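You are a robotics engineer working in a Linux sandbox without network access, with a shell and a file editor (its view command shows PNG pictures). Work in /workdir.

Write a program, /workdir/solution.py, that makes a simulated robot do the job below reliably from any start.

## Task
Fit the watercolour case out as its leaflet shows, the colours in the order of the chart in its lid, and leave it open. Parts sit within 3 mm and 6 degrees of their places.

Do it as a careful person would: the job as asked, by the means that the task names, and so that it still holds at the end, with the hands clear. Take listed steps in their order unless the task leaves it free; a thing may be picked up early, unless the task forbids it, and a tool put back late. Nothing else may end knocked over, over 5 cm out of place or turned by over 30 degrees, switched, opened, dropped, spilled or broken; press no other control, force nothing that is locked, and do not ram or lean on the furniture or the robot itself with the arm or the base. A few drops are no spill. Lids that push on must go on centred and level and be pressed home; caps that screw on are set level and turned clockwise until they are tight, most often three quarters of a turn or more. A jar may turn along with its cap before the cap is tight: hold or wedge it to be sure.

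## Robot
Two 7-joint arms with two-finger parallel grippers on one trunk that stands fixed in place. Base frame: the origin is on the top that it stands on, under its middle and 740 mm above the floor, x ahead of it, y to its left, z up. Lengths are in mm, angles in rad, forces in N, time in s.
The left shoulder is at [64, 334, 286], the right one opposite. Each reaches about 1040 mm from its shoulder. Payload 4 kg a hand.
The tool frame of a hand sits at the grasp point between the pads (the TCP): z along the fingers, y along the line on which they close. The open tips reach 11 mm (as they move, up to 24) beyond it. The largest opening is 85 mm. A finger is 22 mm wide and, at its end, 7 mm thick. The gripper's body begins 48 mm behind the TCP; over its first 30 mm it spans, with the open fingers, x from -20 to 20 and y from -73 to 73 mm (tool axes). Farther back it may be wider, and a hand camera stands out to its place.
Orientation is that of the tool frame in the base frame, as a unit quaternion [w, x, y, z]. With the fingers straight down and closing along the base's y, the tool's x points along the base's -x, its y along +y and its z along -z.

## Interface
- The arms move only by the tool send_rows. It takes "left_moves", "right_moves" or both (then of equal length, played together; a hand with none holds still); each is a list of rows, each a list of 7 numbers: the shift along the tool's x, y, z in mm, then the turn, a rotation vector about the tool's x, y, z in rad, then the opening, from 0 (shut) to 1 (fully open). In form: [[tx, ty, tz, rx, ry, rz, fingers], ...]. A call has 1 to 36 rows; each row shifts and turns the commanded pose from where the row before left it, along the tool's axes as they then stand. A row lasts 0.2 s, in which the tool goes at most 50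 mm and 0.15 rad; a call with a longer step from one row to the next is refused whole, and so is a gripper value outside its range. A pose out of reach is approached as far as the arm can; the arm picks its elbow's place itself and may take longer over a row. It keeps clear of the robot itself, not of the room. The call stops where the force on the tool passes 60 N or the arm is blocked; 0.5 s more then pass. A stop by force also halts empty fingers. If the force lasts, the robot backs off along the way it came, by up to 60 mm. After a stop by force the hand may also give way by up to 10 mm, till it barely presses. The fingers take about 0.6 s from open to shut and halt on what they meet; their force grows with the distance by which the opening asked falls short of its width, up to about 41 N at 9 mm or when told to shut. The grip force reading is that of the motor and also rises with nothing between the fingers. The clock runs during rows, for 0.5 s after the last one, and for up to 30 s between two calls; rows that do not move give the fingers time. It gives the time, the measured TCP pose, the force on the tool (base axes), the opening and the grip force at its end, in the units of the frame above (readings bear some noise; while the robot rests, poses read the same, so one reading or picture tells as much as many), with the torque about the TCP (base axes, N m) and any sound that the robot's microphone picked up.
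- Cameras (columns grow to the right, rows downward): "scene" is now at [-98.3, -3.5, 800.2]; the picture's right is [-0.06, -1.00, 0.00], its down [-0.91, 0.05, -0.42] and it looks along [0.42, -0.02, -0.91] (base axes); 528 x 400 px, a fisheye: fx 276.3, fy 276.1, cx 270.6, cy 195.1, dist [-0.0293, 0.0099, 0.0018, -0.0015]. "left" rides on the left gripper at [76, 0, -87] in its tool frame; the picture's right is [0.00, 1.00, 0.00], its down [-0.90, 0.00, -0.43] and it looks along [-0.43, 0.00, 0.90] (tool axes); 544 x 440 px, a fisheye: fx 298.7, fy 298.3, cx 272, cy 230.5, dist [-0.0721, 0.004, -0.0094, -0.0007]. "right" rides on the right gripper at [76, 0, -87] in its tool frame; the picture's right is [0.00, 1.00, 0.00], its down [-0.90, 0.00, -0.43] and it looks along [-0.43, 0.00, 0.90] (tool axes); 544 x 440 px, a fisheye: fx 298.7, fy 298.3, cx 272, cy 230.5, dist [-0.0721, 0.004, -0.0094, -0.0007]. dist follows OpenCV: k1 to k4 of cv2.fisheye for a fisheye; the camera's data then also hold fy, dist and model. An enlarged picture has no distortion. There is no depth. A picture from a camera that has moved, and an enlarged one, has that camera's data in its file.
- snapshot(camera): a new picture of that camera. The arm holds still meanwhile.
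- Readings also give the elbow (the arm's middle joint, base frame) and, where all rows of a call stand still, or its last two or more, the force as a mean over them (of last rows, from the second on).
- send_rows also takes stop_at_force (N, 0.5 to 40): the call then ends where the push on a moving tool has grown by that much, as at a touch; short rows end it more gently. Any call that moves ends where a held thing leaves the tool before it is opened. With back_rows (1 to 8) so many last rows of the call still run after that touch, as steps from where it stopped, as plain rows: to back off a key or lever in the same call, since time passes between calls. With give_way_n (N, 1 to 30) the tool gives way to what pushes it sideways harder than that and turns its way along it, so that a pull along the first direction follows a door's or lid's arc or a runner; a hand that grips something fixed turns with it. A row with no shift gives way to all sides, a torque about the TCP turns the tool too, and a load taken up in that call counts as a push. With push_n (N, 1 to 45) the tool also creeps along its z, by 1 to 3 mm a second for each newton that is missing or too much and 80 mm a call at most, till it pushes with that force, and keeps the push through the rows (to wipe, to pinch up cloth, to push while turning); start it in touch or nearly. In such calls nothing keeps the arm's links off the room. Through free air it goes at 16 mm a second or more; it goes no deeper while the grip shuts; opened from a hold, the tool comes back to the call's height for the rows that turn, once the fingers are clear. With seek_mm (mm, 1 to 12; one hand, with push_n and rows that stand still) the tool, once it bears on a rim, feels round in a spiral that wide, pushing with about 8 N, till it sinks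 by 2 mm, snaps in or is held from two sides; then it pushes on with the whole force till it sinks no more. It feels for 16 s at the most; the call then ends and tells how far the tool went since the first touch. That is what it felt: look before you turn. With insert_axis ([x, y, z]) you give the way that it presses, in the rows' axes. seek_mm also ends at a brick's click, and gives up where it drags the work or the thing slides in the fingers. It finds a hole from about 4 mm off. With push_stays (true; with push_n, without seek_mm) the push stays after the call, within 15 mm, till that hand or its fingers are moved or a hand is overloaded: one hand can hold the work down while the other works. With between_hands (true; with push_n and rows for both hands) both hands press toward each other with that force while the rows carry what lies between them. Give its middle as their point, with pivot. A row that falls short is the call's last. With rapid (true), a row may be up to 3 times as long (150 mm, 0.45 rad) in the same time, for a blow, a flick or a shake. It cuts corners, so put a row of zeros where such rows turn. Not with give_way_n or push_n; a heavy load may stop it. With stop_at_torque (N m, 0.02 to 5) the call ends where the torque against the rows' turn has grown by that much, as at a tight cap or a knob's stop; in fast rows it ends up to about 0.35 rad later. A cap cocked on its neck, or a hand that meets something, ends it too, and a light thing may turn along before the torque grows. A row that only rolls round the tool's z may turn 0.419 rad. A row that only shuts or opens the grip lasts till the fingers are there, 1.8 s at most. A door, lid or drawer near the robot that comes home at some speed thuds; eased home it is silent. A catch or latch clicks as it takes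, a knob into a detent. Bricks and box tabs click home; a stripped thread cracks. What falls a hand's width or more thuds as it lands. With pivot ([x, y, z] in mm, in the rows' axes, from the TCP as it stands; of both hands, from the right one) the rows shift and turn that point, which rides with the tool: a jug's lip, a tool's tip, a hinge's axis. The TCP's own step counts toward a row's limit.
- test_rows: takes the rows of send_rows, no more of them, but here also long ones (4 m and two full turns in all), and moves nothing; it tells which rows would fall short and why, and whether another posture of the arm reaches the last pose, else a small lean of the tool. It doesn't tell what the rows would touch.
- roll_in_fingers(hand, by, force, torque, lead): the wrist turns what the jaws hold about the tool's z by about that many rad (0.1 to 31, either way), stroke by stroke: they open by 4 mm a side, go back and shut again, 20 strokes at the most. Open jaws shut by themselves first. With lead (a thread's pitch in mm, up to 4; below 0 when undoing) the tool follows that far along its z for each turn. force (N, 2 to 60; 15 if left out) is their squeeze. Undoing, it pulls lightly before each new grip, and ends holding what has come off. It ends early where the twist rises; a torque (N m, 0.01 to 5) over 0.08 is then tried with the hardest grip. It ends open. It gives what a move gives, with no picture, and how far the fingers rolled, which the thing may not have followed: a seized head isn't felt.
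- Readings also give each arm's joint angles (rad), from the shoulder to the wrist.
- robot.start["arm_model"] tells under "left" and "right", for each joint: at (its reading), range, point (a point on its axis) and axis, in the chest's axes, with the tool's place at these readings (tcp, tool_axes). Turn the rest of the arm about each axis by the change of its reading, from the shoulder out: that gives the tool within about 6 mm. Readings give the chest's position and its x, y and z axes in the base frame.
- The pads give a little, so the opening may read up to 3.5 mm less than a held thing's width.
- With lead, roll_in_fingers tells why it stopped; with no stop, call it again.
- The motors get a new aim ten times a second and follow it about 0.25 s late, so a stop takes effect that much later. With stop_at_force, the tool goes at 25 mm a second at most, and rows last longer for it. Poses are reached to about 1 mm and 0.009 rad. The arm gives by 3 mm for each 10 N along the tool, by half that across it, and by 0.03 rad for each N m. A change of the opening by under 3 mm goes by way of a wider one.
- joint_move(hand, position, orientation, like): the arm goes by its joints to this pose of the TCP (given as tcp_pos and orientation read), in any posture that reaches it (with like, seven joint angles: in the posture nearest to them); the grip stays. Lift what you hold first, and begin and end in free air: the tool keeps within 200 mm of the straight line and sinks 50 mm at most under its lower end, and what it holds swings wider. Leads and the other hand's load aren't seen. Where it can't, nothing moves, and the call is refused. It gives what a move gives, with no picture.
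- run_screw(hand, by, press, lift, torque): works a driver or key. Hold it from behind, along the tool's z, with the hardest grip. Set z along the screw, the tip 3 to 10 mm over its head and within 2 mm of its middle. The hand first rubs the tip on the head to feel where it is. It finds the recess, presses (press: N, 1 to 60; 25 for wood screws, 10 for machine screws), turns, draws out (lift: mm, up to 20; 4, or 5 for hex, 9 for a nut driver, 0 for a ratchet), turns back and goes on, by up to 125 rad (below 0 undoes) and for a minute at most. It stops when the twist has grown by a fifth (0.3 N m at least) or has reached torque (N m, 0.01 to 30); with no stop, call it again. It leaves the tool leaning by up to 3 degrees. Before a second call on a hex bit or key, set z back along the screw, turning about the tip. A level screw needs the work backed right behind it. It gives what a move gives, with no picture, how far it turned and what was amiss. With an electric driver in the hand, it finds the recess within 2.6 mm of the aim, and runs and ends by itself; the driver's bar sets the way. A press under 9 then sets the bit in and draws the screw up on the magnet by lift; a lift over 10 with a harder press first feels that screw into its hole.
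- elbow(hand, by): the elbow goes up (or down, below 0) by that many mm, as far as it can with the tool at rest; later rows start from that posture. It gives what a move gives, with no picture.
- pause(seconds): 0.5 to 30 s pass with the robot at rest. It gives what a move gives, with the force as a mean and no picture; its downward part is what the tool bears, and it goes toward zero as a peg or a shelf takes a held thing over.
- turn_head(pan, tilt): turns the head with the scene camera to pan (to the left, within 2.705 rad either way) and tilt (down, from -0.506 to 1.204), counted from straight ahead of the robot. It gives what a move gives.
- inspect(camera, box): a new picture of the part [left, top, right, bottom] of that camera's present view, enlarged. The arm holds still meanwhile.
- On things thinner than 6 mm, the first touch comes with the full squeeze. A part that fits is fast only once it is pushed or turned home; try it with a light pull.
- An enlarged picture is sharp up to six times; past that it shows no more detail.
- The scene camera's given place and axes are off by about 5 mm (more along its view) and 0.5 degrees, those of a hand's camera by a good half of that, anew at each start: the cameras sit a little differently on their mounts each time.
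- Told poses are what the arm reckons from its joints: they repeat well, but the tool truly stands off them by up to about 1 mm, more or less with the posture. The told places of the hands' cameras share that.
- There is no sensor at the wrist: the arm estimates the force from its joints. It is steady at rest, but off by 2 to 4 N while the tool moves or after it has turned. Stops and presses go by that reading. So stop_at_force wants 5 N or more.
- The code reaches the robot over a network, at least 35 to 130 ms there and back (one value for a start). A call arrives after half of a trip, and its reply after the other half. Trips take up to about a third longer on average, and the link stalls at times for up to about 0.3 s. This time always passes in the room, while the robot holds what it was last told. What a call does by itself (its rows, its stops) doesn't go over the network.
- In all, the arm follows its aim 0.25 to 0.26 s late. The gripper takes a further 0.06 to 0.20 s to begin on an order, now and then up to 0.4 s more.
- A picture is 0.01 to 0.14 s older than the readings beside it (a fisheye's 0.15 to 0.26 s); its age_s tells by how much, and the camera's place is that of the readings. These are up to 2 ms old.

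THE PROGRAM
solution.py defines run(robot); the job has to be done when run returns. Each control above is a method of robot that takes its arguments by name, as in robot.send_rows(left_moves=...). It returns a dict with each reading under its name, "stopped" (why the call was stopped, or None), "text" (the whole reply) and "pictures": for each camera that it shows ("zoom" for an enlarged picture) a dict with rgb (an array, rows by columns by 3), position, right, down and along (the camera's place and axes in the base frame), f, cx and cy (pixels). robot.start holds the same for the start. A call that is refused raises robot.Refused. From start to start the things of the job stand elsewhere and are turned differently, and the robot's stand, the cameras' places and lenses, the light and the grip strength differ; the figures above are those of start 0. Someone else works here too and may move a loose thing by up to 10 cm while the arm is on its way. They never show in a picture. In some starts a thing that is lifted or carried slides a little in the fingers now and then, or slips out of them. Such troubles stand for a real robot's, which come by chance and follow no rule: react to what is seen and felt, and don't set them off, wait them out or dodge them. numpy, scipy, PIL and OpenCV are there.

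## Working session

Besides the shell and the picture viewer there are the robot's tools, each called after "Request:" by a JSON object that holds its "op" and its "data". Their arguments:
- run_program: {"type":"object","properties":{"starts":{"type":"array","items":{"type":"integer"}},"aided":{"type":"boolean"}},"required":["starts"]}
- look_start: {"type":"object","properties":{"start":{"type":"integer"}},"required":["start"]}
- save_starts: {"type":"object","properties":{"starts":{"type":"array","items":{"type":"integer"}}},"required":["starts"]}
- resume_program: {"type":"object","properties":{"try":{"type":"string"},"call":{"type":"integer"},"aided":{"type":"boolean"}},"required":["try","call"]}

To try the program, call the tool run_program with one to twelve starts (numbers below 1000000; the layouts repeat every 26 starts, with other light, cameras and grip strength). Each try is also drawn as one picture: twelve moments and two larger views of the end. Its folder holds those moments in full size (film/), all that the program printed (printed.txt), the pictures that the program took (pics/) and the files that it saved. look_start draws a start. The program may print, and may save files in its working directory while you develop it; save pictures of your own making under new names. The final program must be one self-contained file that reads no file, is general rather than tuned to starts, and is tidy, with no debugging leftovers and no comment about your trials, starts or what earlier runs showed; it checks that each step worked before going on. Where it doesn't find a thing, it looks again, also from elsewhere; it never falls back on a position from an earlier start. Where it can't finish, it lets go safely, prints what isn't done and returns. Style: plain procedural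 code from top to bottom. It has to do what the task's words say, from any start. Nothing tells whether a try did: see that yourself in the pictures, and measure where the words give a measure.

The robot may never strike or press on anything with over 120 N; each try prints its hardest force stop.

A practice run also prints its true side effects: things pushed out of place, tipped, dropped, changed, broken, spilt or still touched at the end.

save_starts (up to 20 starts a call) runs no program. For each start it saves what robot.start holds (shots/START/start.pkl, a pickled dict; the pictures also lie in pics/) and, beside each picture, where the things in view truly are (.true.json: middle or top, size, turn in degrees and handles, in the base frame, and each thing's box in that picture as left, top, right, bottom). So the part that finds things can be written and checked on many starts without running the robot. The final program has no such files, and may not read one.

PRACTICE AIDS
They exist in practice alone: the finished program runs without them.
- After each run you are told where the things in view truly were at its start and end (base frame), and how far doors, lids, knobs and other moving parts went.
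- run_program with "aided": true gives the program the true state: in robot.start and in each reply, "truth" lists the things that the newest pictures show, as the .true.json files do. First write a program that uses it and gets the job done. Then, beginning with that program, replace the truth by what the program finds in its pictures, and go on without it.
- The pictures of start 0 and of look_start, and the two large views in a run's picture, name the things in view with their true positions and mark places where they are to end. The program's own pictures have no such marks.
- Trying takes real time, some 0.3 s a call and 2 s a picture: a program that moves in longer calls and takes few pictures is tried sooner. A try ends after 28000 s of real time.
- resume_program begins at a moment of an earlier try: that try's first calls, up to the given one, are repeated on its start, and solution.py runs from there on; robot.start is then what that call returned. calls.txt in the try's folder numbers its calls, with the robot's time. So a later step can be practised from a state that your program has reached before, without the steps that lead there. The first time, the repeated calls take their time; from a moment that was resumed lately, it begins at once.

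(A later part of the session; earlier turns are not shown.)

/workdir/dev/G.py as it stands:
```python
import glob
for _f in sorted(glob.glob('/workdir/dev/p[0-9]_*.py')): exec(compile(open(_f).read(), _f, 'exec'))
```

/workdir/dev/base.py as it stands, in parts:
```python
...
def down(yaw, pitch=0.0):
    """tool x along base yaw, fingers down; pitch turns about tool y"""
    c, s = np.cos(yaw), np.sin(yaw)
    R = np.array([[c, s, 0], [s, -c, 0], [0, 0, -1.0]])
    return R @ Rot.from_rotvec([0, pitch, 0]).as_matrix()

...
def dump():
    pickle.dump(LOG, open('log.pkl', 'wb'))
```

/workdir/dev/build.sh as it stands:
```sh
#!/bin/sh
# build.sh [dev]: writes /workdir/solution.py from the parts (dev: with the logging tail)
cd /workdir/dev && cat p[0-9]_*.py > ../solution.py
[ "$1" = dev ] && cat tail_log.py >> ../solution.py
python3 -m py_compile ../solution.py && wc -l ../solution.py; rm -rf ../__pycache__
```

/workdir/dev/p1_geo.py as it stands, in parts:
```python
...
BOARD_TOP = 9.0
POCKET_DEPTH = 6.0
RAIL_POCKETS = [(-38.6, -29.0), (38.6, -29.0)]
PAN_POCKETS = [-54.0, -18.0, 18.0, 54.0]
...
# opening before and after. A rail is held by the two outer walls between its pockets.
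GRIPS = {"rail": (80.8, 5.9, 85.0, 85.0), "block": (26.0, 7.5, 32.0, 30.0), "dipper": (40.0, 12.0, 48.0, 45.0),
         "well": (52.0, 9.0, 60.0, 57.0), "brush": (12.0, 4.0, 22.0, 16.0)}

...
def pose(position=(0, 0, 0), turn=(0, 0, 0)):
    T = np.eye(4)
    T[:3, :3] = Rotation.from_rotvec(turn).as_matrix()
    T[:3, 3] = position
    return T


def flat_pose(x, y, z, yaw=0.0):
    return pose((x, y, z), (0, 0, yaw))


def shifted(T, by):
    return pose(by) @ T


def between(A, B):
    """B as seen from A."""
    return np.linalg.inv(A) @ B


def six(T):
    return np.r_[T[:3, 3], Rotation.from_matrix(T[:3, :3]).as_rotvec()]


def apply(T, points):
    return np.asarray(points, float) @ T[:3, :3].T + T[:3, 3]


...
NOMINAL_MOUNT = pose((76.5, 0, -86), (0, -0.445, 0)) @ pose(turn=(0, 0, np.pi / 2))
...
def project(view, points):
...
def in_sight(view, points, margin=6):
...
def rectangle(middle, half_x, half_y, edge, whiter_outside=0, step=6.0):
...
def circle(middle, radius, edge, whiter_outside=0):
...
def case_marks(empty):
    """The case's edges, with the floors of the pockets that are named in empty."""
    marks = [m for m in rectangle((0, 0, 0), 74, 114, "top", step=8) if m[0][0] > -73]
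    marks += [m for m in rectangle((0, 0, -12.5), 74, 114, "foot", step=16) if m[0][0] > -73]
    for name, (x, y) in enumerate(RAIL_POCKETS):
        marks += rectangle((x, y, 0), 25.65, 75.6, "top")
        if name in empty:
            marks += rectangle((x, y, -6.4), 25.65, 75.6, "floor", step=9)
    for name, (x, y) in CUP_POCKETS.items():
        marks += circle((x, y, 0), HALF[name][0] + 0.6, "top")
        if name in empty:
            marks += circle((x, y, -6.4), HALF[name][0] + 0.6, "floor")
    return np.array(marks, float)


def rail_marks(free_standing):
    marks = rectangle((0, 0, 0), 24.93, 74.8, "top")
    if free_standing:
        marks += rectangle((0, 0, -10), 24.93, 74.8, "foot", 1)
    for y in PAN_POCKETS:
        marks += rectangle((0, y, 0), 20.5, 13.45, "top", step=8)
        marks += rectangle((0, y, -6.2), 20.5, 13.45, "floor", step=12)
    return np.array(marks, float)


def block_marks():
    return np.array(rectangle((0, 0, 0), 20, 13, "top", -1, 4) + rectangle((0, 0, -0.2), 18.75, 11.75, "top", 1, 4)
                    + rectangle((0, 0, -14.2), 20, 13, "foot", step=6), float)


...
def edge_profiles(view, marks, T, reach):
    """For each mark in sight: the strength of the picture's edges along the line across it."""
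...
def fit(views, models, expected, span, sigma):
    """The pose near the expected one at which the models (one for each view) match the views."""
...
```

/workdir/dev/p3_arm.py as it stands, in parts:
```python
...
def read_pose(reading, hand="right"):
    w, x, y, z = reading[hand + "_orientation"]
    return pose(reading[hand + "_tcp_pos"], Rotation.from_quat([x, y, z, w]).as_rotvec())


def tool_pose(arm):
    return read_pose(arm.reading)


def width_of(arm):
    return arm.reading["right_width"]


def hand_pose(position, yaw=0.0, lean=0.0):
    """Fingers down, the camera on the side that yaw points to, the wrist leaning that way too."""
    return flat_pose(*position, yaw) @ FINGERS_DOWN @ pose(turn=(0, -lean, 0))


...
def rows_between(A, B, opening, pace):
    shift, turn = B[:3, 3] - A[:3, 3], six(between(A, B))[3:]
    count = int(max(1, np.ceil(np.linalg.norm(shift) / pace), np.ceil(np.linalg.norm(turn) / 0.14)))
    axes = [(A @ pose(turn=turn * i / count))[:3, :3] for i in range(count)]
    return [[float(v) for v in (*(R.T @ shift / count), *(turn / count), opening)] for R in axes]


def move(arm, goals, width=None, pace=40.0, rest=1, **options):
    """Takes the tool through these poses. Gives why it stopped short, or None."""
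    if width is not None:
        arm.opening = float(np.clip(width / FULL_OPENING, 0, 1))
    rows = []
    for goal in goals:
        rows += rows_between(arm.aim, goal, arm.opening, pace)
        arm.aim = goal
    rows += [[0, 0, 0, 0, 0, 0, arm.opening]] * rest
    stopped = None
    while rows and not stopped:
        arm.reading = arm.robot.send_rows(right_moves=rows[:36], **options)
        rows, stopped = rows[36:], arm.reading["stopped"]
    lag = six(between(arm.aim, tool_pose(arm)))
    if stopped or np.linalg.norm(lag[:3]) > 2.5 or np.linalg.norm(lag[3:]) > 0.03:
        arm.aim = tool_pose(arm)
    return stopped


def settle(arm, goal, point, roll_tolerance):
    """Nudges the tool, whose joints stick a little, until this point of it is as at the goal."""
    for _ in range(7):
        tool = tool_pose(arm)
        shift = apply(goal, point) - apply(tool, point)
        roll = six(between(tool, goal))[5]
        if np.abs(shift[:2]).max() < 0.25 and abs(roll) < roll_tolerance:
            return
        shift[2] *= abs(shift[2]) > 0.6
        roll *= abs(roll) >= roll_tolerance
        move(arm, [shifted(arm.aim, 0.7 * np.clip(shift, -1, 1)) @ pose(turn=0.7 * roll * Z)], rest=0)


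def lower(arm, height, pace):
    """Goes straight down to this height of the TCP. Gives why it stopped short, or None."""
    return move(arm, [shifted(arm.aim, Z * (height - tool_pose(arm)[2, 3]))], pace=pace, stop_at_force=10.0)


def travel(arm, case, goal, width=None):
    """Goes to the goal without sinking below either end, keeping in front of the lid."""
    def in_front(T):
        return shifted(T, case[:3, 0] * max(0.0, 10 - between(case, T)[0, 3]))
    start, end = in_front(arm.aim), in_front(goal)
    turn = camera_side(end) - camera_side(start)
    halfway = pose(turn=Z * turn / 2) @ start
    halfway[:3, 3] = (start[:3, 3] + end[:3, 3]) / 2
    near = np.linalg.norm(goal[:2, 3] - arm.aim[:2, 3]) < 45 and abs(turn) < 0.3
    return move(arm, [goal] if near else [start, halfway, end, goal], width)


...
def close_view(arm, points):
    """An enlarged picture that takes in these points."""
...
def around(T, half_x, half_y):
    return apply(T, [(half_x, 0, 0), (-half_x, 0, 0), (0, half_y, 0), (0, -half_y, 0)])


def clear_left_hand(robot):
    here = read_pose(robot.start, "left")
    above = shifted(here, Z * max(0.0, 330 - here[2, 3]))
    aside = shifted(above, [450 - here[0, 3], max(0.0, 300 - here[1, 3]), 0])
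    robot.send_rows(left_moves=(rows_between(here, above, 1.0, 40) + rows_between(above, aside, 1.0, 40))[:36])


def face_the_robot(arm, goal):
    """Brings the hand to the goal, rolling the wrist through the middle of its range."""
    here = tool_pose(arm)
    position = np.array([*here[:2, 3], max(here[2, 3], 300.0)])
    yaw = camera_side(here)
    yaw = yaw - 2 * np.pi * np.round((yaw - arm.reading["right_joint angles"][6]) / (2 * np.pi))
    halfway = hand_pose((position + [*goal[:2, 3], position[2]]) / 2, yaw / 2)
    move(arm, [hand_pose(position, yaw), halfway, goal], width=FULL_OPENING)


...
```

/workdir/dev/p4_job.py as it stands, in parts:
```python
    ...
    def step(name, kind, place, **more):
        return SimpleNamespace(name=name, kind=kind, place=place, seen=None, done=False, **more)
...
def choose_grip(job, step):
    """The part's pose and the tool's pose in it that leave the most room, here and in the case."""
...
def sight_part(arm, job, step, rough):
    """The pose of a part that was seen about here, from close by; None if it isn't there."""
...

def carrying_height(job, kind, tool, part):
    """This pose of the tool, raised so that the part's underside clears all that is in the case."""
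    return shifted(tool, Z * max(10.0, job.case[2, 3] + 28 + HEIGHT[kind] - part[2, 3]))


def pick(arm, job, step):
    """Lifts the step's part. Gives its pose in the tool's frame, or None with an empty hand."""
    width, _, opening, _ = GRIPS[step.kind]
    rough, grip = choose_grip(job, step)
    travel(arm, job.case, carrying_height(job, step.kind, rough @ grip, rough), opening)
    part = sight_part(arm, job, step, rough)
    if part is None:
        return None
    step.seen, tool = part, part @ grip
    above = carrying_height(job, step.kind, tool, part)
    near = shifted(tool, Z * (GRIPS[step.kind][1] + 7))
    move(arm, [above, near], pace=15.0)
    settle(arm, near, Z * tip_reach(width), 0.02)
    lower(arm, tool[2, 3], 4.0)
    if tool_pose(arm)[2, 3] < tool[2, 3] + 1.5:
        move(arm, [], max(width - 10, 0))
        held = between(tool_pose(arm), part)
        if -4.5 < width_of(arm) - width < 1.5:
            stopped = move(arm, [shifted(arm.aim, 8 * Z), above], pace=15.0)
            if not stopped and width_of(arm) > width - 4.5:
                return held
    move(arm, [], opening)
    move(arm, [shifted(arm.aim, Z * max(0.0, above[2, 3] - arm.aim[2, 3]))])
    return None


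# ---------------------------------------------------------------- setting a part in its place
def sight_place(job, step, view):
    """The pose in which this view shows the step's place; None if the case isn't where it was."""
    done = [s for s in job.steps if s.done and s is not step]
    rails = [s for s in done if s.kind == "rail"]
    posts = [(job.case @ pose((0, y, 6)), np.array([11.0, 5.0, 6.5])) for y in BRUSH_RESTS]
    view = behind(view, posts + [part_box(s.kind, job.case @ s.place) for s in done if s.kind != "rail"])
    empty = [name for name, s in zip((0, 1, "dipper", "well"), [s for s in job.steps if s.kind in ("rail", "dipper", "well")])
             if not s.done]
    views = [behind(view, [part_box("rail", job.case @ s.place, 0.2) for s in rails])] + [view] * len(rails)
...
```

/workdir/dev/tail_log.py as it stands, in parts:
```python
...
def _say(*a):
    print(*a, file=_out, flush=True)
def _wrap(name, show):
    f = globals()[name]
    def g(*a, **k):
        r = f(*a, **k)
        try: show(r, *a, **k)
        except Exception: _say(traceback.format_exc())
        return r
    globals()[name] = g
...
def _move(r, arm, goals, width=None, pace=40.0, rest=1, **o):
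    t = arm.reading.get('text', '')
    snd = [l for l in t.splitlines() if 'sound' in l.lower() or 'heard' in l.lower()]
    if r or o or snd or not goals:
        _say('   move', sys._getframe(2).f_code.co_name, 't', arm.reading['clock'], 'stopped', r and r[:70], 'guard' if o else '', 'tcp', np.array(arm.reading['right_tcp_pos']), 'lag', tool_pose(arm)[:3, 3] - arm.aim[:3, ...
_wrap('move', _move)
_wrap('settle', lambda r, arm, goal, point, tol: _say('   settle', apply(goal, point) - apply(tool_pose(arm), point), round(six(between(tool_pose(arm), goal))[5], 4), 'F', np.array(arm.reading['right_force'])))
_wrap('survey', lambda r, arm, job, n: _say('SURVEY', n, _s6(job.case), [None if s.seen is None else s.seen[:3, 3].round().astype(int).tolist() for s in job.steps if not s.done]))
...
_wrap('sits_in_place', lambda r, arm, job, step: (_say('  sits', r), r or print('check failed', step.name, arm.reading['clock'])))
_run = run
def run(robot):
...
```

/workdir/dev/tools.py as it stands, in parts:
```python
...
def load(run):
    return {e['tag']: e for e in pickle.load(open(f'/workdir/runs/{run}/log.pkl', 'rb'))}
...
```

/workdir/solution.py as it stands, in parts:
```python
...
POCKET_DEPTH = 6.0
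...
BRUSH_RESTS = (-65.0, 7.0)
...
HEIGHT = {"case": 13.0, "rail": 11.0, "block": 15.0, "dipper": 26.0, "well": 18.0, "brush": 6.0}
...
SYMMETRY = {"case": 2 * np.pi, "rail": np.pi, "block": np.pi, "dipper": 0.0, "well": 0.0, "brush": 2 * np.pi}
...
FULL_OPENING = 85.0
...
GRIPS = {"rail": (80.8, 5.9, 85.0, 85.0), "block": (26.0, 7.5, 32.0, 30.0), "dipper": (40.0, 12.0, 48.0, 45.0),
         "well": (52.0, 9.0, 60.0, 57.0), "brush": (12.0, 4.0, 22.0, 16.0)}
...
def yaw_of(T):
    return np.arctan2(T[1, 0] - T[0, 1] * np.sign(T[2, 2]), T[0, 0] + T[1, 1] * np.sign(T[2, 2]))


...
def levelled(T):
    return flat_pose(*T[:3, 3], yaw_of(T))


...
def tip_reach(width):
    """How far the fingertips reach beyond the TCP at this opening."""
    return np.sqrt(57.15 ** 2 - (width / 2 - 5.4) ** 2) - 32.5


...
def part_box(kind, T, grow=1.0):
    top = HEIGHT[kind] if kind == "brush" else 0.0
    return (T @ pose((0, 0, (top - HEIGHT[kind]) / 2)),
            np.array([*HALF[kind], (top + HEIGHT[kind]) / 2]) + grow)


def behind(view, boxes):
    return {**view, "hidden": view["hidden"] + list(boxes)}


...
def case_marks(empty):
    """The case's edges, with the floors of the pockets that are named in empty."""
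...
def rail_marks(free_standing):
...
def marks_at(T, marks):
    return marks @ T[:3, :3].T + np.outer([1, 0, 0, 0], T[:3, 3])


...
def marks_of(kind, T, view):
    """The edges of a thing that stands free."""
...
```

View /tmp/m.png

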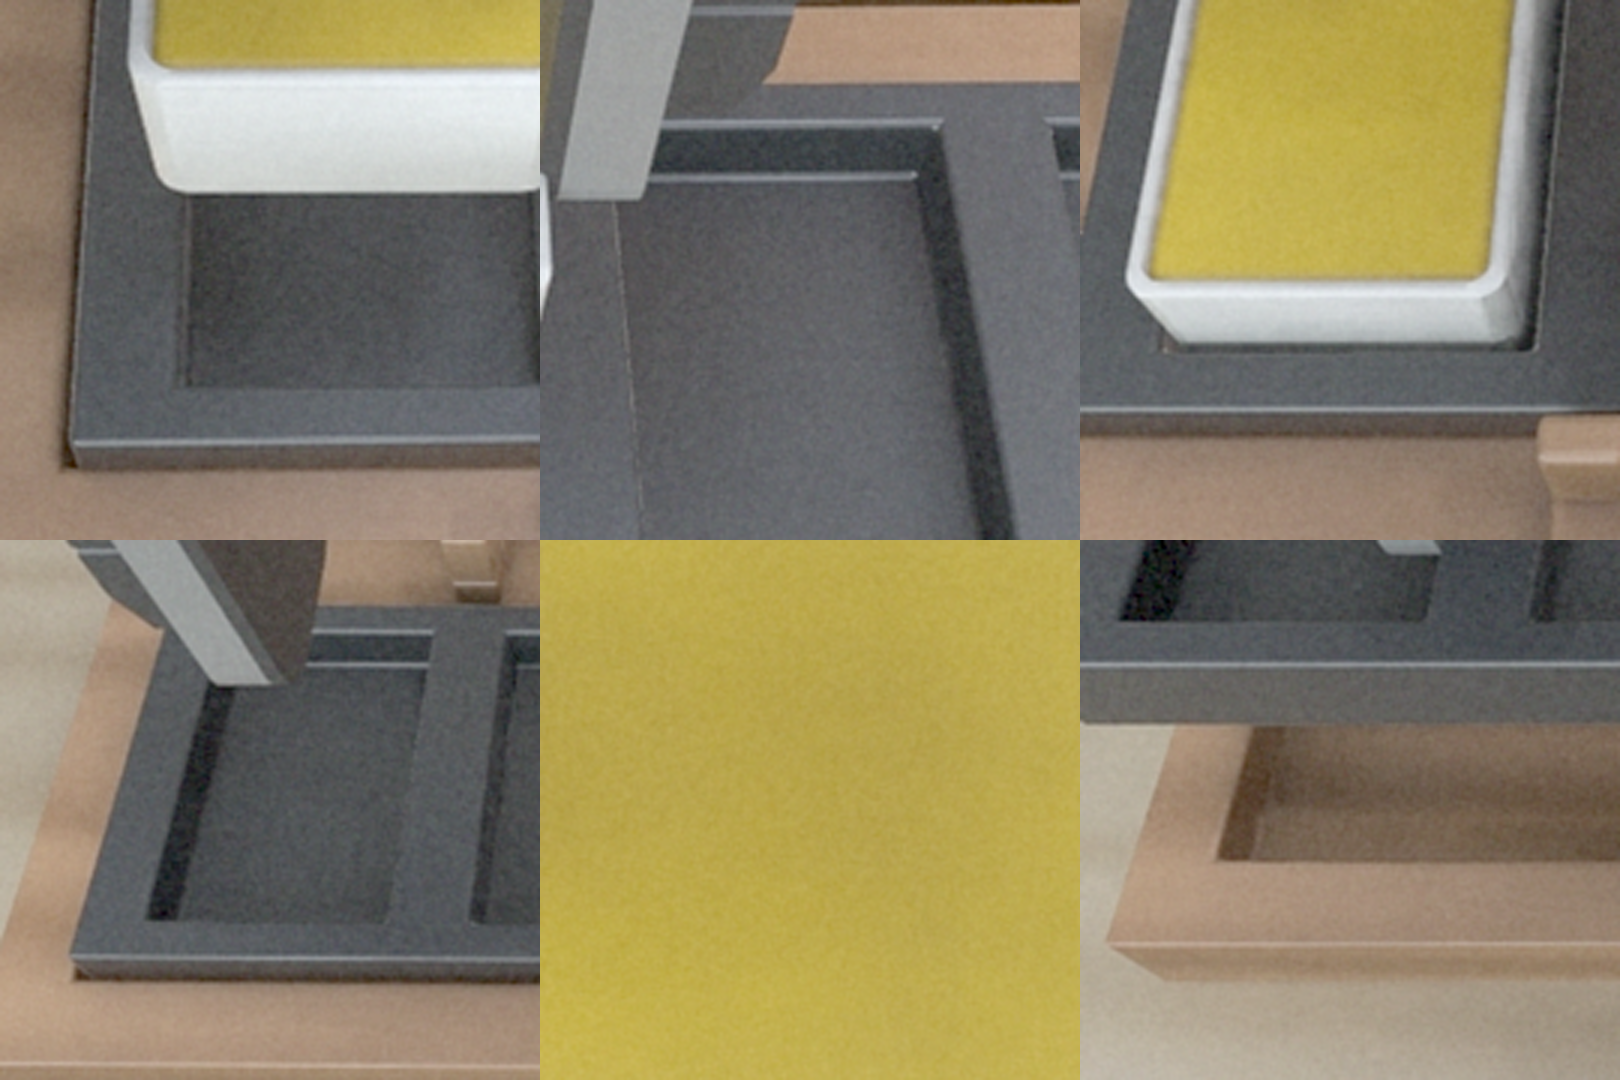

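```bash
cd /workdir/dev && cat > bundle.py <<'E'
"""Joint fit of model sizes over logged pictures."""
import sys; sys.path.insert(0,'/workdir/dev')
from tools import *
import G
from scipy.optimize import least_squares
from scipy.sparse import lil_matrix
def rect(mid,hx,hy,hx0,hy0,edge,w=0,step=6.):
    m=np.array(G.rectangle((0,0,0),hx0,hy0,edge,w,step),float)
    m[:,0]*=[hx/hx0,hy/hy0,1]; m[:,0]+=mid
    return m
def circ(mid,r,edge): return np.array(G.circle(mid,r,edge),float)
D0=dict(c_hx=74,c_hy=114,c_foot=-12.5,p_x0=-38.6,p_x1=38.6,p_y=-29,p_hx=25.65,p_hy=75.6,p_floor=-6.4,
  d_x=-36.7,d_y=80,d_r=20.6,w_x=35.1,w_y=80,w_r=26.6,cup_floor=-6.4,
  r_hx=24.93,r_hy=74.8,r_foot=-10,q_hx=20.5,q_hy=13.45,q_floor=-6.2,q_pitch=36,
  b_hx=20,b_hy=13,b_top=0,b_px=18.75,b_py=11.75,b_pz=-.2,b_foot=-14.2)
def model(kind,d,opt):
    if kind=='case':
        a=rect((0,0,0),d['c_hx'],d['c_hy'],74,114,'top',step=8); b=rect((0,0,d['c_foot']),d['c_hx'],d['c_hy'],74,114,'foot',step=16)
        M=[a[a[:,0,0]>-72.5],b[b[:,0,0]>-72.5]]
        for i in (0,1):
            if i in opt:
                M.append(rect((d[f'p_x{i}'],d['p_y'],0),d['p_hx'],d['p_hy'],25.65,75.6,'top'))
                M.append(rect((d[f'p_x{i}'],d['p_y'],d['p_floor']),d['p_hx'],d['p_hy'],25.65,75.6,'floor',step=9))
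        for k in 'dw':
            if k in opt:
                M.append(circ((d[k+'_x'],d[k+'_y'],0),d[k+'_r'],'top')); M.append(circ((d[k+'_x'],d[k+'_y'],d['cup_floor']),d[k+'_r'],'floor'))
    if kind=='rail':
        M=[rect((0,0,0),d['r_hx'],d['r_hy'],25,75,'top')]
        if opt: M.append(rect((0,0,d['r_foot']),d['r_hx'],d['r_hy'],25,75,'foot',1))
        for y in (-1.5,-.5,.5,1.5):
            M.append(rect((0,y*d['q_pitch'],0),d['q_hx'],d['q_hy'],20.5,13.45,'top',step=8))
            M.append(rect((0,y*d['q_pitch'],d['q_floor']),d['q_hx'],d['q_hy'],20.5,13.45,'floor',step=12))
    if kind=='block':
        M=[rect((0,0,d['b_top']),d['b_hx'],d['b_hy'],19,12,'top',-1,4),rect((0,0,d['b_pz']),d['b_px'],d['b_py'],18,11,'top',1,4)]
        if opt: M.append(rect((0,0,d['b_foot']),d['b_hx'],d['b_hy'],18,11,'foot'))
    return np.concatenate(M)
def measure(view,marks,T,width=.5):
    mid=G.apply(T,marks[:,0]); half,fac=marks[:,1]@T[:3,:3].T,marks[:,3]@T[:3,:3].T
    e=view['pose'][:3,3]-mid; far=np.linalg.norm(e,axis=1)
    keep=((e*fac).sum(1)>.12*far)&G.in_sight(view,mid-half)&G.in_sight(view,mid+half)
    p=G.edge_profiles(view,marks,T,2.)
    if p is None: return None
    uv=G.project(view,mid[keep]); al=G.project(view,mid[keep]+half[keep])-uv
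    ac=al[:,::-1]*[-1,1]/np.linalg.norm(al,axis=1)[:,None]
    s=p.strength; pk=(s[:,1:-1]>s[:,:-2])&(s[:,1:-1]>=s[:,2:])
    at=1+np.argmax(pk*s[:,1:-1]*np.exp(-.5*(p.offsets[1:-1]/width)**2),axis=1); r=np.arange(len(s))
    a,b,c=s[r,at-1],s[r,at],s[r,at+1]
    gap=p.offsets[at]+p.pixel/4*np.clip((a-c)/(a-2*b+c-1e-9),-1,1)
    ok=(b>.15)&(np.abs(gap)<1)
    return np.flatnonzero(keep)[ok],(uv+ac*(gap/p.pixel)[:,None])[ok],ac[ok],p.pixel
def bundle(items,free,d=None,rounds=3):
    """items: dict(view,kind,opt,T,tilt sigma[3])"""
    d=dict(d or D0)
    for _ in range(rounds):
        for it in items: it['m']=measure(it['view'],model(it['kind'],d,it['opt']),it['T'])
        its=[it for it in items if it['m'] is not None]
        def res(x):
            dd={**d,**dict(zip(free,x))}; R=[]; cache={}
            for i,it in enumerate(its):
                p=x[len(free)+6*i:][:6]; T=it['T']@G.pose(p[:3],p[3:]/50)
                key=(it['kind'],str(it['opt']))
                if key not in cache: cache[key]=model(it['kind'],dd,it['opt'])
                idx,uv,ac,px=it['m']
                R.append(((G.project(it['view'],G.apply(T,cache[key][idx,0]))-uv)*ac).sum(1)*px)
                R.append(np.array([T[2,1],T[2,0]])*.1/np.array(it.get('tilt',(.003,.003))))
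            R.append((x[:len(free)]-[D0[k] for k in free])*.05)
            return np.concatenate(R)
        x0=np.r_[[d[k] for k in free],np.zeros(6*len(its))]
        S=lil_matrix((len(res(x0)),len(x0))); S[:,:len(free)]=1; o=0
        for i,it in enumerate(its):
            n=len(it['m'][0])+2; S[o:o+n,len(free)+6*i:len(free)+6*i+6]=1; o+=n
        r=least_squares(res,x0,loss='cauchy',f_scale=.15,jac_sparsity=S,x_scale='jac',max_nfev=25)
        d.update(zip(free,r.x))
        for i,it in enumerate(its):
            p=r.x[len(free)+6*i:][:6]; it['T']=it['T']@G.pose(p[:3],p[3:]/50)
    print('median abs res',np.median(np.abs(r.fun)).round(3)); print({k:round(float(d[k]),2) for k in free})
    return d
E
cat > /tmp/a.py <<'E'
from bundle import *
A=pickle.load(open('/workdir/runs/012_start0/log.pkl','rb')); B=pickle.load(open('/workdir/runs/013_start0/log.pkl','rb'))
I=[]
def add(L,k,kind,opt,T=None,vi=0,**kw): I.append(dict(name=f"{'AB'[L is B]}{k}",view=L[k]['views'][vi],kind=kind,opt=opt,T=L[k]['T'] if T is None else T,**kw))
for k in (4,10,17,23): add(A,k,'rail',True)
for k in (4,9): add(B,k,'rail',True)
for k in (5,10,12,14): add(B,k,'rail',True,tilt=(.01,.05))
for k in (8,17): add(B,k,'rail',False)
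add(B,16,'rail',False,B[16]['T']@G.flat_pose(-38,-29,4.3),vi=1)
for k in (6,12): add(A,k,'case',[0,1,'d','w'])
add(B,6,'case',[0,1,'d','w'])
for k in (7,11,13,15): add(B,k,'case',[1,'d','w'],G.flat_pose(316.4,-329.0,21.5))
add(B,16,'case',['d','w'],G.flat_pose(316.4,-329.0,21.5))
for it in I[-5:]:
    it['T'],sh=G.fit([it['view']],[model('case',D0,it['opt'])],it['T'],(2,2,2,0,0,.01),(2,2,2,.003,.003,.02))
for k in (18,25): add(B,k,'block',True)
for k in (19,26,29): add(B,k,'block',True,tilt=(.01,.05))
add(B,24,'block',False)
d=bundle(I,['c_foot','p_x0','p_x1','p_y','p_hx','p_floor','cup_floor','r_hx','r_hy','r_foot','q_hx','q_hy','q_floor','b_hx','b_hy','b_px','b_pz','b_foot'])
for it in I: print(it['name'],it['kind'],len(it['m'][0]),it['T'][:3,3].round(2),(G.six(it['T'])[3:]*57.3).round(2))
E
time PYTHONPATH=. python3 /tmp/a.py
```

```text
Traceback (most recent call last):
  File "/tmp/a.py", line 1, in <module>
    from bundle import *
  File "/workdir/dev/bundle.py", line 3, in <module>
    from tools import *
  File "/workdir/dev/tools.py", line 1, in <module>
    import sys, pickle, numpy as np, cv2
ModuleNotFoundError: No module named 'cv2'

real	0m0.134s
user	0m0.159s
sys	0m0.023s
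```

```bash
cd /workdir/dev && echo $PYTHONPATH; cp /tmp/a.py b1.py; time python3 b1.py
```

```text
median abs res 0.045
{'c_foot': -11.65, 'p_x0': -38.4, 'p_x1': 38.61, 'p_y': -29.04, 'p_hx': 25.66, 'p_floor': -6.67, 'cup_floor': -6.33, 'r_hx': 24.94, 'r_hy': 74.69, 'r_foot': -9.74, 'q_hx': 20.31, 'q_hy': 13.44, 'q_floor': -7.03, 'b_hx': 19.99, 'b_hy': 13.05, 'b_px': 18.7, 'b_pz': -0.33, 'b_foot': -13.38}
A4 rail 162 [ 466.52 -424.72   20.21] [ 0.14 -0.05 -0.05]
A10 rail 160 [ 466.51 -424.     20.17] [ 0.01 -0.16  0.13]
A17 rail 164 [ 466.68 -234.43   20.2 ] [ 0.13 -0.19 -0.04]
A23 rail 162 [ 467.98 -234.95   20.23] [ 0.11 -0.14  0.01]
B4 rail 161 [ 466.62 -424.72   20.18] [ 0.05 -0.07 -0.04]
B9 rail 158 [ 466.83 -234.91   20.03] [ 0.14 -0.07 -0.02]
B5 rail 108 [ 277.81 -359.6    61.02] [ 0.06 -0.09  0.13]
B10 rail 100 [ 354.48 -358.4    60.62] [0.05 0.53 0.06]
B12 rail 99 [ 354.61 -357.78   59.76] [0.86 0.41 0.23]
B14 rail 94 [ 355.03 -358.74   59.91] [-1.07  0.39 -0.1 ]
B8 rail 129 [ 278.79 -358.25   25.93] [ 0.15 -0.02  0.07]
B17 rail 129 [ 354.94 -357.69   25.91] [ 0.13 -0.02  0.21]
B16 rail 80 [ 279.06 -357.51   25.9 ] [0.06 0.09 0.14]
A6 case 72 [ 316.74 -329.56   21.74] [-0.    0.21 -0.06]
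A12 case 72 [ 316.62 -329.74   21.75] [-0.02  0.09 -0.06]
B6 case 74 [ 316.81 -329.65   21.73] [-0.01  0.06  0.02]
B7 case 68 [ 316.52 -329.73   21.8 ] [0.16 0.03 0.04]
B11 case 65 [ 316.7  -329.46   21.6 ] [-0.14  0.03  0.13]
B13 case 64 [ 316.59 -329.3    21.83] [-0.19  0.06  0.1 ]
B15 case 65 [ 316.82 -329.14   21.66] [-0.1  -0.06  0.25]
B16 case 53 [ 316.55 -329.01   21.66] [ 0.05 -0.06  0.15]
B18 block 53 [391.01 -79.28  23.95] [ 0.04  0.12 -0.05]
B25 block 53 [ 311.43 -499.93   23.82] [0.   0.11 6.35]
B19 block 34 [ 276.57 -412.22   62.85] [ 0.04  1.52 -0.41]
B26 block 35 [ 277.36 -376.1    65.47] [ 0.36  0.73 -0.18]
B29 block 34 [ 278.59 -375.02   63.04] [-0.07 -0.44 -0.2 ]
B24 block 50 [ 278.97 -412.03   34.16] [ 0.03 -0.32  0.18]
real	0m38.034s
user	0m37.817s
sys	0m0.134s
```

```bash
cd /workdir/dev && python3 - <<'E'
p='/workdir/dev/p1_geo.py'; s=open(p).read()
for a,b in (("POCKET_DEPTH = 6.0","POCKET_DEPTH = 7.0"),("[(-38.6, -29.0), (38.6, -29.0)]","[(-38.5, -29.0), (38.5, -29.0)]"),
 ("(0, 0, -12.5), 74","(0, 0, -11.7), 74"),("(x, y, -6.4), 25.65","(x, y, -6.7), 25.65"),("24.93, 74.8","24.94, 74.7"),("(0, 0, -10), 24","(0, 0, -9.75), 24"),
 ("20.5, 13.45","20.35, 13.45"),("(0, y, -6.2)","(0, y, -7)"),("(0, 0, -0.2), 18.75","(0, 0, -0.3), 18.7"),("(0, 0, -14.2)","(0, 0, -13.4)"),
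 ('(80.8, 5.9,','(80.8, 6.7,'),('(26.0, 7.5,','(26.0, 7.2,'),('(12.0, 4.0,','(12.0, 4.5,')):
    assert a in s,a
    s=s.replace(a,b)
open(p,'w').write(s)
E
cat > tail_nudge.py <<'E'

import pickle
def run(robot):
    arm = SimpleNamespace(robot=robot, reading=robot.start, aim=read_pose(robot.start), opening=1.0, mount=NOMINAL_MOUNT)
    clear_left_hand(robot)
    face_the_robot(arm, hand_pose((354, -359, 120), 0, 0.07))
    rng = np.random.default_rng(1)
    log = []
    def err(goal):
        t = tool_pose(arm)
        return np.r_[apply(goal, 25 * Z) - apply(t, 25 * Z), six(between(t, goal))[5]]
    for rep in range(5):
      for x in (280, 356):
        base = np.array([x, -359 + rng.uniform(-55, 55), 85.0])
        for mode in 'ABD':
            goal = hand_pose(base + [*rng.uniform(-1, 1, 2), 0], rng.uniform(-.01, .01), 0.1)
            move(arm, [shifted(goal, [20, rng.choice([-40, 40]), 25]), shifted(goal, [*rng.uniform(-1, 1, 2), 25])])
            move(arm, [shifted(goal, 25 * Z)], pace=15)
            lower(arm, goal[2, 3], 5.0)
            E = [err(goal)]; A = [arm.aim]; J = [arm.reading['right_joint angles']]
            for k in range(6):
                e = E[-1] * [1, 1, 0, 1]
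                g = {'A': 0.7, 'B': 0.4, 'D': 0.9}[mode]
                aim = shifted(arm.aim, g * e[:3]) @ pose(turn=g * e[3] * Z)
                if mode == 'D':
                    move(arm, [shifted(aim, 4 * Z), aim], pace=4, rest=0)
                else:
                    move(arm, [aim], rest=0)
                E.append(err(goal)); A.append(arm.aim); J.append(arm.reading['right_joint angles'])
            lower(arm, tool_pose(arm)[2, 3] - 2.5, 1.5)
            E.append(err(goal))
            log.append((mode, x, np.array(E), np.array(A), np.array(J)))
    pickle.dump(log, open('log.pkl', 'wb'))
E
cat p1_geo.py p3_arm.py tail_nudge.py > ../solution.py
```

```text
(no output)
```

Request:
{"op": "run_program", "data": {"starts": [0]}}

```text
start 0: the program ran to its end; ended at 350 s after 302 calls; force stops 0; side effects: none; picture: runs/014_start0/film.png
truly, at the start (base frame, mm): pan rail middle [466.0, -425.0, 15.0], turned 90.0 degrees; pan rail middle [466.0, -235.0, 15.0], turned 90.0 degrees; watercolour block middle [391.0, -80.0, 17.0], turned 90.0 degrees; watercolour block middle [311.0, -500.0, 17.0], turned 96.0 degrees; watercolour block middle [311.0, -160.0, 17.0], turned 85.0 degrees; watercolour block middle [391.0, -580.0, 17.0], turned 88.0 degrees; watercolour block middle [311.0, -580.0, 17.0], turned 97.0 degrees; watercolour block middle [391.0, -160.0, 17.0], turned 86.0 degrees; watercolour block middle [391.0, -500.0, 17.0], turned 86.0 degrees; watercolour block middle [311.0, -80.0, 17.0], turned 97.0 degrees; mixing well middle [231.0, -160.0, 18.0], turned 90.0 degrees; brass dipper middle [231.0, -80.0, 22.0], turned 90.0 degrees; travel brush middle [236.0, -545.0, 23.0], turned 90.0 degrees; painting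 t-shirt middle [362.0, -774.0, 38.0], its own corners (two of the hem, then the upper outer ends) [[370.0, -854.0, 6.0], [359.0, -782.0, 5.0], [460.0, -725.0, 5.0], [286.0, -829.0, 5.0]], the middle of its top edge [386.0, -686.0, 12.0], 20% lying open; basket middle [371.0, -778.0, 35.0], turned 0.0 degrees; paint box board middle [351.0, -330.0, 13.0], turned 90.0 degrees
truly, at the end (base frame, mm): pan rail middle [466.0, -425.0, 15.0], turned 90.0 degrees; pan rail middle [466.0, -235.0, 15.0], turned 90.0 degrees; watercolour block middle [391.0, -80.0, 17.0], turned 90.0 degrees; watercolour block middle [311.0, -500.0, 17.0], turned 96.0 degrees; watercolour block middle [311.0, -160.0, 17.0], turned 85.0 degrees; watercolour block middle [391.0, -580.0, 17.0], turned 88.0 degrees; watercolour block middle [311.0, -580.0, 17.0], turned 97.0 degrees; watercolour block middle [391.0, -160.0, 17.0], turned 86.0 degrees; watercolour block middle [391.0, -500.0, 17.0], turned 86.0 degrees; watercolour block middle [311.0, -80.0, 17.0], turned 97.0 degrees; mixing well middle [231.0, -160.0, 18.0], turned 90.0 degrees; brass dipper middle [231.0, -80.0, 22.0], turned 90.0 degrees; travel brush middle [236.0, -545.0, 23.0], turned 90.0 degrees; paint box board middle [351.0, -330.0, 13.0], turned 90.0 degrees; watercolour case middle [316.0, -330.0, 22.0], turned 90.0 degrees; watercolour case lid middle [204.0, -330.0, 89.0], turned to 105.0 degrees (shut 0.0, open 105.0)
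truly, parts that move: watercolour case lid turns from 0 (shut) to 105 (open) degrees: 105 at the start, 105 to 105 on the way, 105 at the end
```

```bash
cd /workdir/dev && python3 - <<'E'
from tools import *
L=pickle.load(open('/workdir/runs/014_start0/log.pkl','rb'))
np.set_printoptions(precision=2)
for m in 'ABD':
    E=np.array([l[2] for l in L if l[0]==m])
    print(m,'rms x',np.sqrt((E[:,:,0]**2).mean(0)),'y',np.sqrt((E[:,:,1]**2).mean(0)),'roll mrad',(1e3*np.sqrt((E[:,:,3]**2).mean(0))).round(1))
    print('  last step change x',E[:,-1,0]-E[:,-2,0],'y',E[:,-1,1]-E[:,-2,1])
for l in [l for l in L if l[0]=='A'][:4]+[l for l in L if l[0]=='B'][:2]+[l for l in L if l[0]=='D'][:3]:
    print(l[0],l[1],'x',l[2][:,0],'y',l[2][:,1],'r',(l[2][:,3]*1e3).round())
E
```

```text
A rms x [0.83 0.32 0.29 0.33 0.39 0.29 0.45 0.4 ] y [0.48 0.31 0.36 0.47 0.31 0.41 0.32 0.32] roll mrad [3.6 3.2 4.2 3.  3.3 4.3 3.3 4.1]
  last step change x [-0.25 -0.4  -0.3   1.2  -0.2  -0.1  -0.35 -0.05  0.5   0.5 ] y [-0.3  -1.    0.69 -0.1   0.3   0.2   0.4   0.05 -0.3   0.  ]
B rms x [0.86 0.68 0.38 0.34 0.33 0.38 0.52 0.51] y [0.5  0.44 0.39 0.29 0.31 0.39 0.39 0.39] roll mrad [3.  1.8 2.1 2.1 1.8 1.7 2.1 2.1]
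  last step change x [-0.15 -0.4   0.4  -0.6  -0.1   0.5  -0.45 -0.3   0.3  -0.4 ] y [-0.1 -0.1  0.1 -0.1  0.   0.   0.1  0.1  0.1 -0.4]
D rms x [1.01 0.38 0.36 0.37 0.37 0.18 0.3  0.41] y [0.57 0.24 0.3  0.35 0.41 0.34 0.23 0.26] roll mrad [3.6 2.2 3.7 3.2 2.1 3.4 4.3 4.6]
  last step change x [-0.7  -0.15 -0.7   0.75  0.2  -0.2   0.1   0.4  -0.2   0.  ] y [ 0.    0.25  0.1  -0.7   0.    0.2   0.   -0.1   0.1   0.  ]
A 280 x [ 0.4  -0.75  0.55  0.35 -0.85  0.45  0.55  0.3 ] y [-0.73  0.38  0.17  0.17  0.28 -0.83  0.27 -0.03] r [-3.  5. -3. -3.  5. -3. -3. -5.]
A 356 x [ 0.73 -0.27 -0.27  0.63 -0.27 -0.27  0.63  0.23] y [ 0.09  0.28  0.28 -0.71  0.28  0.18  0.19 -0.81] r [ 4. -4. -4.  4. -4. -4.  4.  4.]
A 280 x [ 1.23  0.23  0.43  0.43 -0.67  0.33  0.13 -0.17] y [ 0.31  0.51 -0.39 -0.39  0.61 -0.44 -0.49  0.2 ] r [ 1.  1.  1.  1.  1.  1.  1. -7.]
A 356 x [-0.32 -0.32 -0.37  0.53  0.43 -0.57 -0.57  0.63] y [ 0.11  0.11  0.18  0.01  0.01  0.01  0.01 -0.09] r [-1. -1. 11. -1. -1. -1. -1. -1.]
B 280 x [ 0.07 -0.18 -0.18 -0.18 -0.18 -0.18  1.02  0.87] y [ 0.11  0.21  0.21  0.21  0.21  0.21 -0.79 -0.89] r [-1. -1. -1. -1. -1. -1. -1. -1.]
B 356 x [ 0.82  0.62 -0.18 -0.08 -0.18 -0.18  0.92  0.52] y [-0.17 -0.07  0.03  0.03  0.03  0.03  0.03 -0.07] r [-1. -1. -1. -1. -1. -1. -1. -1.]
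D 280 x [ 0.61  0.31 -0.19  0.21 -0.09 -0.19  0.36 -0.34] y [-0.43 -0.31  0.59 -0.62  0.29  0.28  0.29  0.29] r [-6.  4.  4. -4.  4. -4.  4.  4.]
D 356 x [ 1.43  0.43 -0.22 -0.12  0.08  0.23 -0.27 -0.42] y [ 0.11  0.41 -0.38 -0.04 -0.24 -0.13 -0.24  0.01] r [-2. -2.  6. -2. -2.  6. -2. -2.]
D 280 x [ 1.71  0.11  0.06 -0.19  0.21  0.01  0.41 -0.29] y [-0.11  0.29  0.18  0.19  0.29 -0.51 -0.41 -0.31] r [ 2.  2. -8. -0. -0. -0. -0. -0.]
```

```bash
cd /workdir/dev && python3 - <<'E'
p='/workdir/dev/p3_arm.py'; s=open(p).read()
a=s.index('def move('); b=s.index('def travel')
s=s[:a]+'''def move(arm, goals, width=None, pace=40.0, rest=1, **options):
    """Takes the tool through these poses. Gives why it stopped short, or None."""
    if width is not None:
        arm.opening = float(np.clip(width / FULL_OPENING, 0, 1))
    rows = [row for A, B in zip([tool_pose(arm)] + goals, goals) for row in rows_between(A, B, arm.opening, pace)]
    rows += [[0, 0, 0, 0, 0, 0, arm.opening]] * rest
    stopped = None
    while rows and not stopped:
        arm.reading = arm.robot.send_rows(right_moves=rows[:36], **options)
        rows, stopped = rows[36:], arm.reading["stopped"]
    return stopped


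def height_of(arm):
    return arm.reading["right_tcp_pos"][2]


def rise(arm, height):
    """Goes straight up to this height of the TCP."""
    if height > height_of(arm):
        move(arm, [shifted(tool_pose(arm), Z * (height - height_of(arm)))], pace=12.0)


def lower(arm, height, pace):
    """Goes straight down to this height of the TCP, or to a touch. Gives the height that it reached."""
    stopped = move(arm, [shifted(tool_pose(arm), Z * (height - height_of(arm)))], pace=pace, stop_at_force=8.0)
    reached = height_of(arm)
    if not stopped and reached > height + 1.2:
        move(arm, [shifted(tool_pose(arm), Z * (reached - height))], rest=0)
    return reached


def feel_in(arm):
    """Presses lightly down on a pocket's rim and feels round for the pocket."""
    move(arm, [], push_n=9.0, seek_mm=2.0, insert_axis=[float(v) for v in -tool_pose(arm)[2, :3]])


def settle(arm, goal, point):
    """Nudges the tool, whose joints stick a little, until this point of it is as at the goal."""
    for _ in range(5):
        tool = tool_pose(arm)
        shift = (apply(goal, point) - apply(tool, point)) * (X + Y)
        roll = six(between(tool, goal))[5]
        if np.abs(shift).max() < 0.35 and abs(roll) < 0.0045:
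            return
        shift *= np.abs(shift) >= 0.25
        roll *= abs(roll) >= 0.0045
        move(arm, [shifted(tool, 0.7 * np.clip(shift, -1.5, 1.5)) @ pose(turn=0.7 * roll * Z)], rest=0)


'''+s[b:]
s=s.replace("    start, end = in_front(arm.aim), in_front(goal)","    here = tool_pose(arm)\n    start, end = in_front(here), in_front(goal)").replace("goal[:2, 3] - arm.aim[:2, 3]","goal[:2, 3] - here[:2, 3]")
open(p,'w').write(s)

p='/workdir/dev/p4_job.py'; s=open(p).read()
a=s.index('def carrying_height'); b=s.index('def run(')
s=s[:a]+'''def carrying_height(job, kind, tool, part):
    """This pose of the tool, raised so that the part's underside clears all that is in the case."""
    return shifted(tool, Z * max(10.0, job.case[2, 3] + 26 + HEIGHT[kind] - part[2, 3]))


def holds(arm, step):
    return -4.5 < width_of(arm) - GRIPS[step.kind][0] < 1.5


def pick(arm, job, step):
    """Lifts the step's part. Gives its pose in the tool's frame, or None with an empty hand."""
    width, depth, opening, _ = GRIPS[step.kind]
    rough, grip = choose_grip(job, step)
    travel(arm, job.case, carrying_height(job, step.kind, rough @ grip, rough), opening)
    part = sight_part(arm, job, step, rough)
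    if part is None:
        return None
    step.seen, tool = part, part @ grip
    above, near = carrying_height(job, step.kind, tool, part), shifted(tool, Z * (depth + 7))
    move(arm, [above, near], pace=15.0)
    settle(arm, near, Z * tip_reach(width))
    if lower(arm, tool[2, 3], 4.0) < tool[2, 3] + 2:
        move(arm, [], max(width - 10, 0))
        held = between(tool_pose(arm), part)
        if holds(arm, step):
            rise(arm, above[2, 3])
        if holds(arm, step):
            return held
    move(arm, [], opening)
    rise(arm, above[2, 3])
    return None


# ---------------------------------------------------------------- setting a part in its place
def view_of_place(arm, job, step):
    return close_view(arm, around(job.case @ step.place, 80, 80))


def sight_place(job, step, view):
    """The pose in which this view shows the step's place; None if the case isn't where it was."""
    done = [s for s in job.steps if s.done and s is not step]
    rails = [s for s in done if s.kind == "rail"]
    posts = [(job.case @ pose((0, y, 6)), np.array([11.0, 5.0, 6.5])) for y in BRUSH_RESTS]
    view = behind(view, posts + [part_box(s.kind, job.case @ s.place) for s in done if s.kind != "rail"])
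    empty = [name for name, s in zip((0, 1, "dipper", "well"), [s for s in job.steps if s.kind in ("rail", "dipper", "well")])
             if not s.done]
    views = [behind(view, [part_box("rail", job.case @ s.place, 0.2) for s in rails])] + [view] * len(rails)
    models = [case_marks(empty)] + [marks_at(s.place, rail_marks(False)) for s in rails]
    case, share = fit(views, models, job.case, (5, 5, 1.5, 0, 0, 0.02), (3, 3, 1, 0.003, 0.003, 0.02))
    if share < 0.5:
        return None
    job.case = flat_pose(*(case @ step.place)[:3, 3], yaw_of(case)) @ pose(-step.place[:3, 3])
    if step.kind != "block":
        return job.case @ step.place
    rail, _ = fit([view], [rail_marks(False)], job.case @ step.rail.place, (0.5, 0.5, 0, 0, 0, 0),
                  (0.5, 0.5, 0.1, 0.002, 0.002, 0.005))
    return levelled(rail @ between(step.rail.place, step.place))


def sight_held(step, view, held):
    """The part's pose in the tool's frame as this view shows it; None if it doesn't show."""
    expected = view["tool"] @ held
    marks = marks_of(step.kind, expected, view)
    part, share = fit([view], [marks], expected, (5, 1, 4, 0, 0.2, 0),
                      (2, 0.5, 1, 0.01, 0.03, 0.03 if SYMMETRY[step.kind] else 1e-3))
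    return between(view["tool"], part) if share > 0.55 else None


def let_go(arm, job, step):
    """Opens the fingers and raises them clear of all that is in the case."""
    opening = GRIPS[step.kind][3]
    move(arm, [], opening)
    rise(arm, max(height_of(arm) + 12, job.case[2, 3] + 36 + tip_reach(opening)))


def put_back(arm, job, step, held):
    """Sets the held part down where it was picked up."""
    tool = step.seen @ np.linalg.inv(held)
    travel(arm, job.case, carrying_height(job, step.kind, tool, step.seen))
    lower(arm, tool[2, 3] - 3, 3.0)
    let_go(arm, job, step)


def set_in(arm, job, step, held):
    """Carries the held part to its place and lowers it in. Ends with an empty hand."""
    target = job.case @ step.place
    travel(arm, job.case, carrying_height(job, step.kind, target @ np.linalg.inv(held), target))
    for _ in range(4):
        if not holds(arm, step):
            return False
        view = view_of_place(arm, job, step)
        now_held = sight_held(step, view, held)
        if now_held is None:
            break
        held = now_held
        target = sight_place(job, step, behind(view, [part_box(step.kind, view["tool"] @ held)]))
        if target is None:
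            break
        seat = target @ np.linalg.inv(held)
        above = carrying_height(job, step.kind, seat, target)
        at_rim = shifted(seat, Z * (2 + (9.0 if step.kind == "brush" else POCKET_DEPTH)))
        move(arm, [above], pace=15.0)
        if lower(arm, at_rim[2, 3], 5.0) < at_rim[2, 3] + 2:
            settle(arm, at_rim, apply(held, -HEIGHT[step.kind] * Z))
            if lower(arm, seat[2, 3] - 2, 1.5) > seat[2, 3] + 2.5 and holds(arm, step):
                feel_in(arm)
        if holds(arm, step) and height_of(arm) < seat[2, 3] + 2.5:
            let_go(arm, job, step)
            return True
        rise(arm, above[2, 3])
    if holds(arm, step):
        put_back(arm, job, step, held)
    return False


def sits_in_place(arm, job, step):
    """Looks from just above the step's place whether its part lies there, level and fully down."""
    view = view_of_place(arm, job, step)
    target = sight_place(job, step, behind(view, [part_box(step.kind, job.case @ step.place)]))
    if target is None:
        return False
    marks = marks_of(step.kind, target, view)
    marks = marks[marks[:, 3, 2] > 0.1] if step.kind != "rail" else rail_marks(False)
    part, share = fit([view], [marks], target, (3, 3, 3, 0, 0, 0), (2, 2, 2, 0.03, 0.03, 0.05 if SYMMETRY[step.kind] else 1e-3))
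    off = six(between(target, part))
    return share > 0.55 and np.abs(off[:3]).max() < 2.5 and np.abs(off[3:]).max() < 0.08


'''+s[b:]
s=s.replace("aim=read_pose(robot.start), ","")
open(p,'w').write(s)
p='/workdir/dev/tail_log.py'; s=open(p).read()
s=s.replace("'lag', tool_pose(arm)[:3, 3] - arm.aim[:3, 3], ","")
s=s.replace("goal, point, tol:","goal, point:")
s=s.replace("_run = run","_wrap('feel_in', lambda r, arm: _say('   FEEL', [l for l in arm.reading['text'].splitlines() if not l.startswith(('left_','right_','clock','chest','head'))]))\n_wrap('lower', lambda r, arm, h, pace: _say('   lowered to', round(h, 1), 'short by', round(r - h, 1)))\n_run = run")
open(p,'w').write(s)
E
./build.sh dev; cat >> ../solution.py <<'E'
_sp = sight_place
_rng = np.random.default_rng(0)
def sight_place(job, step, view):
    T = _sp(job, step, view)
    if T is not None and sys._getframe(1).f_code.co_name == 'set_in':
        a = _rng.uniform(0, 6.28); b = 1.2 * np.array([np.cos(a), np.sin(a), 0])
        _say('   BIAS', b); T = shifted(T, b)
    return T
E
```

```text
970 ../solution.py
```

Request:
{"op": "run_program", "data": {"starts": [0]}}

```text
start 0: the program ran to its end; ended at 396 s after 273 calls; force stops 0; side effects: none; picture: runs/015_start0/film.png
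truly, at the start (base frame, mm): pan rail middle [466.0, -425.0, 15.0], turned 90.0 degrees; pan rail middle [466.0, -235.0, 15.0], turned 90.0 degrees; watercolour block middle [391.0, -80.0, 17.0], turned 90.0 degrees; watercolour block middle [311.0, -500.0, 17.0], turned 96.0 degrees; watercolour block middle [311.0, -160.0, 17.0], turned 85.0 degrees; watercolour block middle [391.0, -580.0, 17.0], turned 88.0 degrees; watercolour block middle [311.0, -580.0, 17.0], turned 97.0 degrees; watercolour block middle [391.0, -160.0, 17.0], turned 86.0 degrees; watercolour block middle [391.0, -500.0, 17.0], turned 86.0 degrees; watercolour block middle [311.0, -80.0, 17.0], turned 97.0 degrees; mixing well middle [231.0, -160.0, 18.0], turned 90.0 degrees; brass dipper middle [231.0, -80.0, 22.0], turned 90.0 degrees; travel brush middle [236.0, -545.0, 23.0], turned 90.0 degrees; painting t-shirt middle [362.0, -774.0, 38.0], its own corners (two of the hem, then the upper outer ends) [[370.0, -854.0, 6.0], [359.0, -782.0, 5.0], [460.0, -725.0, 5.0], [286.0, -829.0, 5.0]], the middle of its top edge [386.0, -686.0, 12.0], 20% lying open; basket middle [371.0, -778.0, 35.0], turned 0.0 degrees; paint box board middle [351.0, -330.0, 13.0], turned 90.0 degrees
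truly, at the end (base frame, mm): pan rail middle [271.0, -361.0, 21.0], turned 89.0 degrees; pan rail middle [349.0, -363.0, 21.0], turned 89.0 degrees; watercolour block middle [271.0, -417.0, 30.0], turned 90.0 degrees; watercolour block middle [270.0, -379.0, 27.0], turned 89.0 degrees; watercolour block middle [272.0, -344.0, 27.0], turned 89.0 degrees; watercolour block middle [272.0, -307.0, 27.0], turned 89.0 degrees; watercolour block middle [348.0, -417.0, 27.0], turned 89.0 degrees; watercolour block middle [349.0, -381.0, 27.0], turned 89.0 degrees; watercolour block middle [349.0, -345.0, 27.0], turned 89.0 degrees; watercolour block middle [350.0, -309.0, 27.0], turned 89.0 degrees; mixing well middle [347.0, -253.0, 24.0], turned 89.0 degrees; brass dipper middle [274.0, -252.0, 28.0], turned 90.0 degrees; travel brush middle [310.0, -362.0, 32.0], turned 89.0 degrees; watercolour case lid middle [199.0, -331.0, 88.0], turned to 105.0 degrees (shut 0.0, open 105.0); watercolour case middle [311.0, -333.0, 22.0], turned 89.0 degrees; paint box board middle [351.0, -330.0, 13.0], turned 90.0 degrees
truly, parts that move: watercolour case lid turns from 0 (shut) to 105 (open) degrees: 105 at the start, 105 to 105 on the way, 105 at the end
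Not done: []
```

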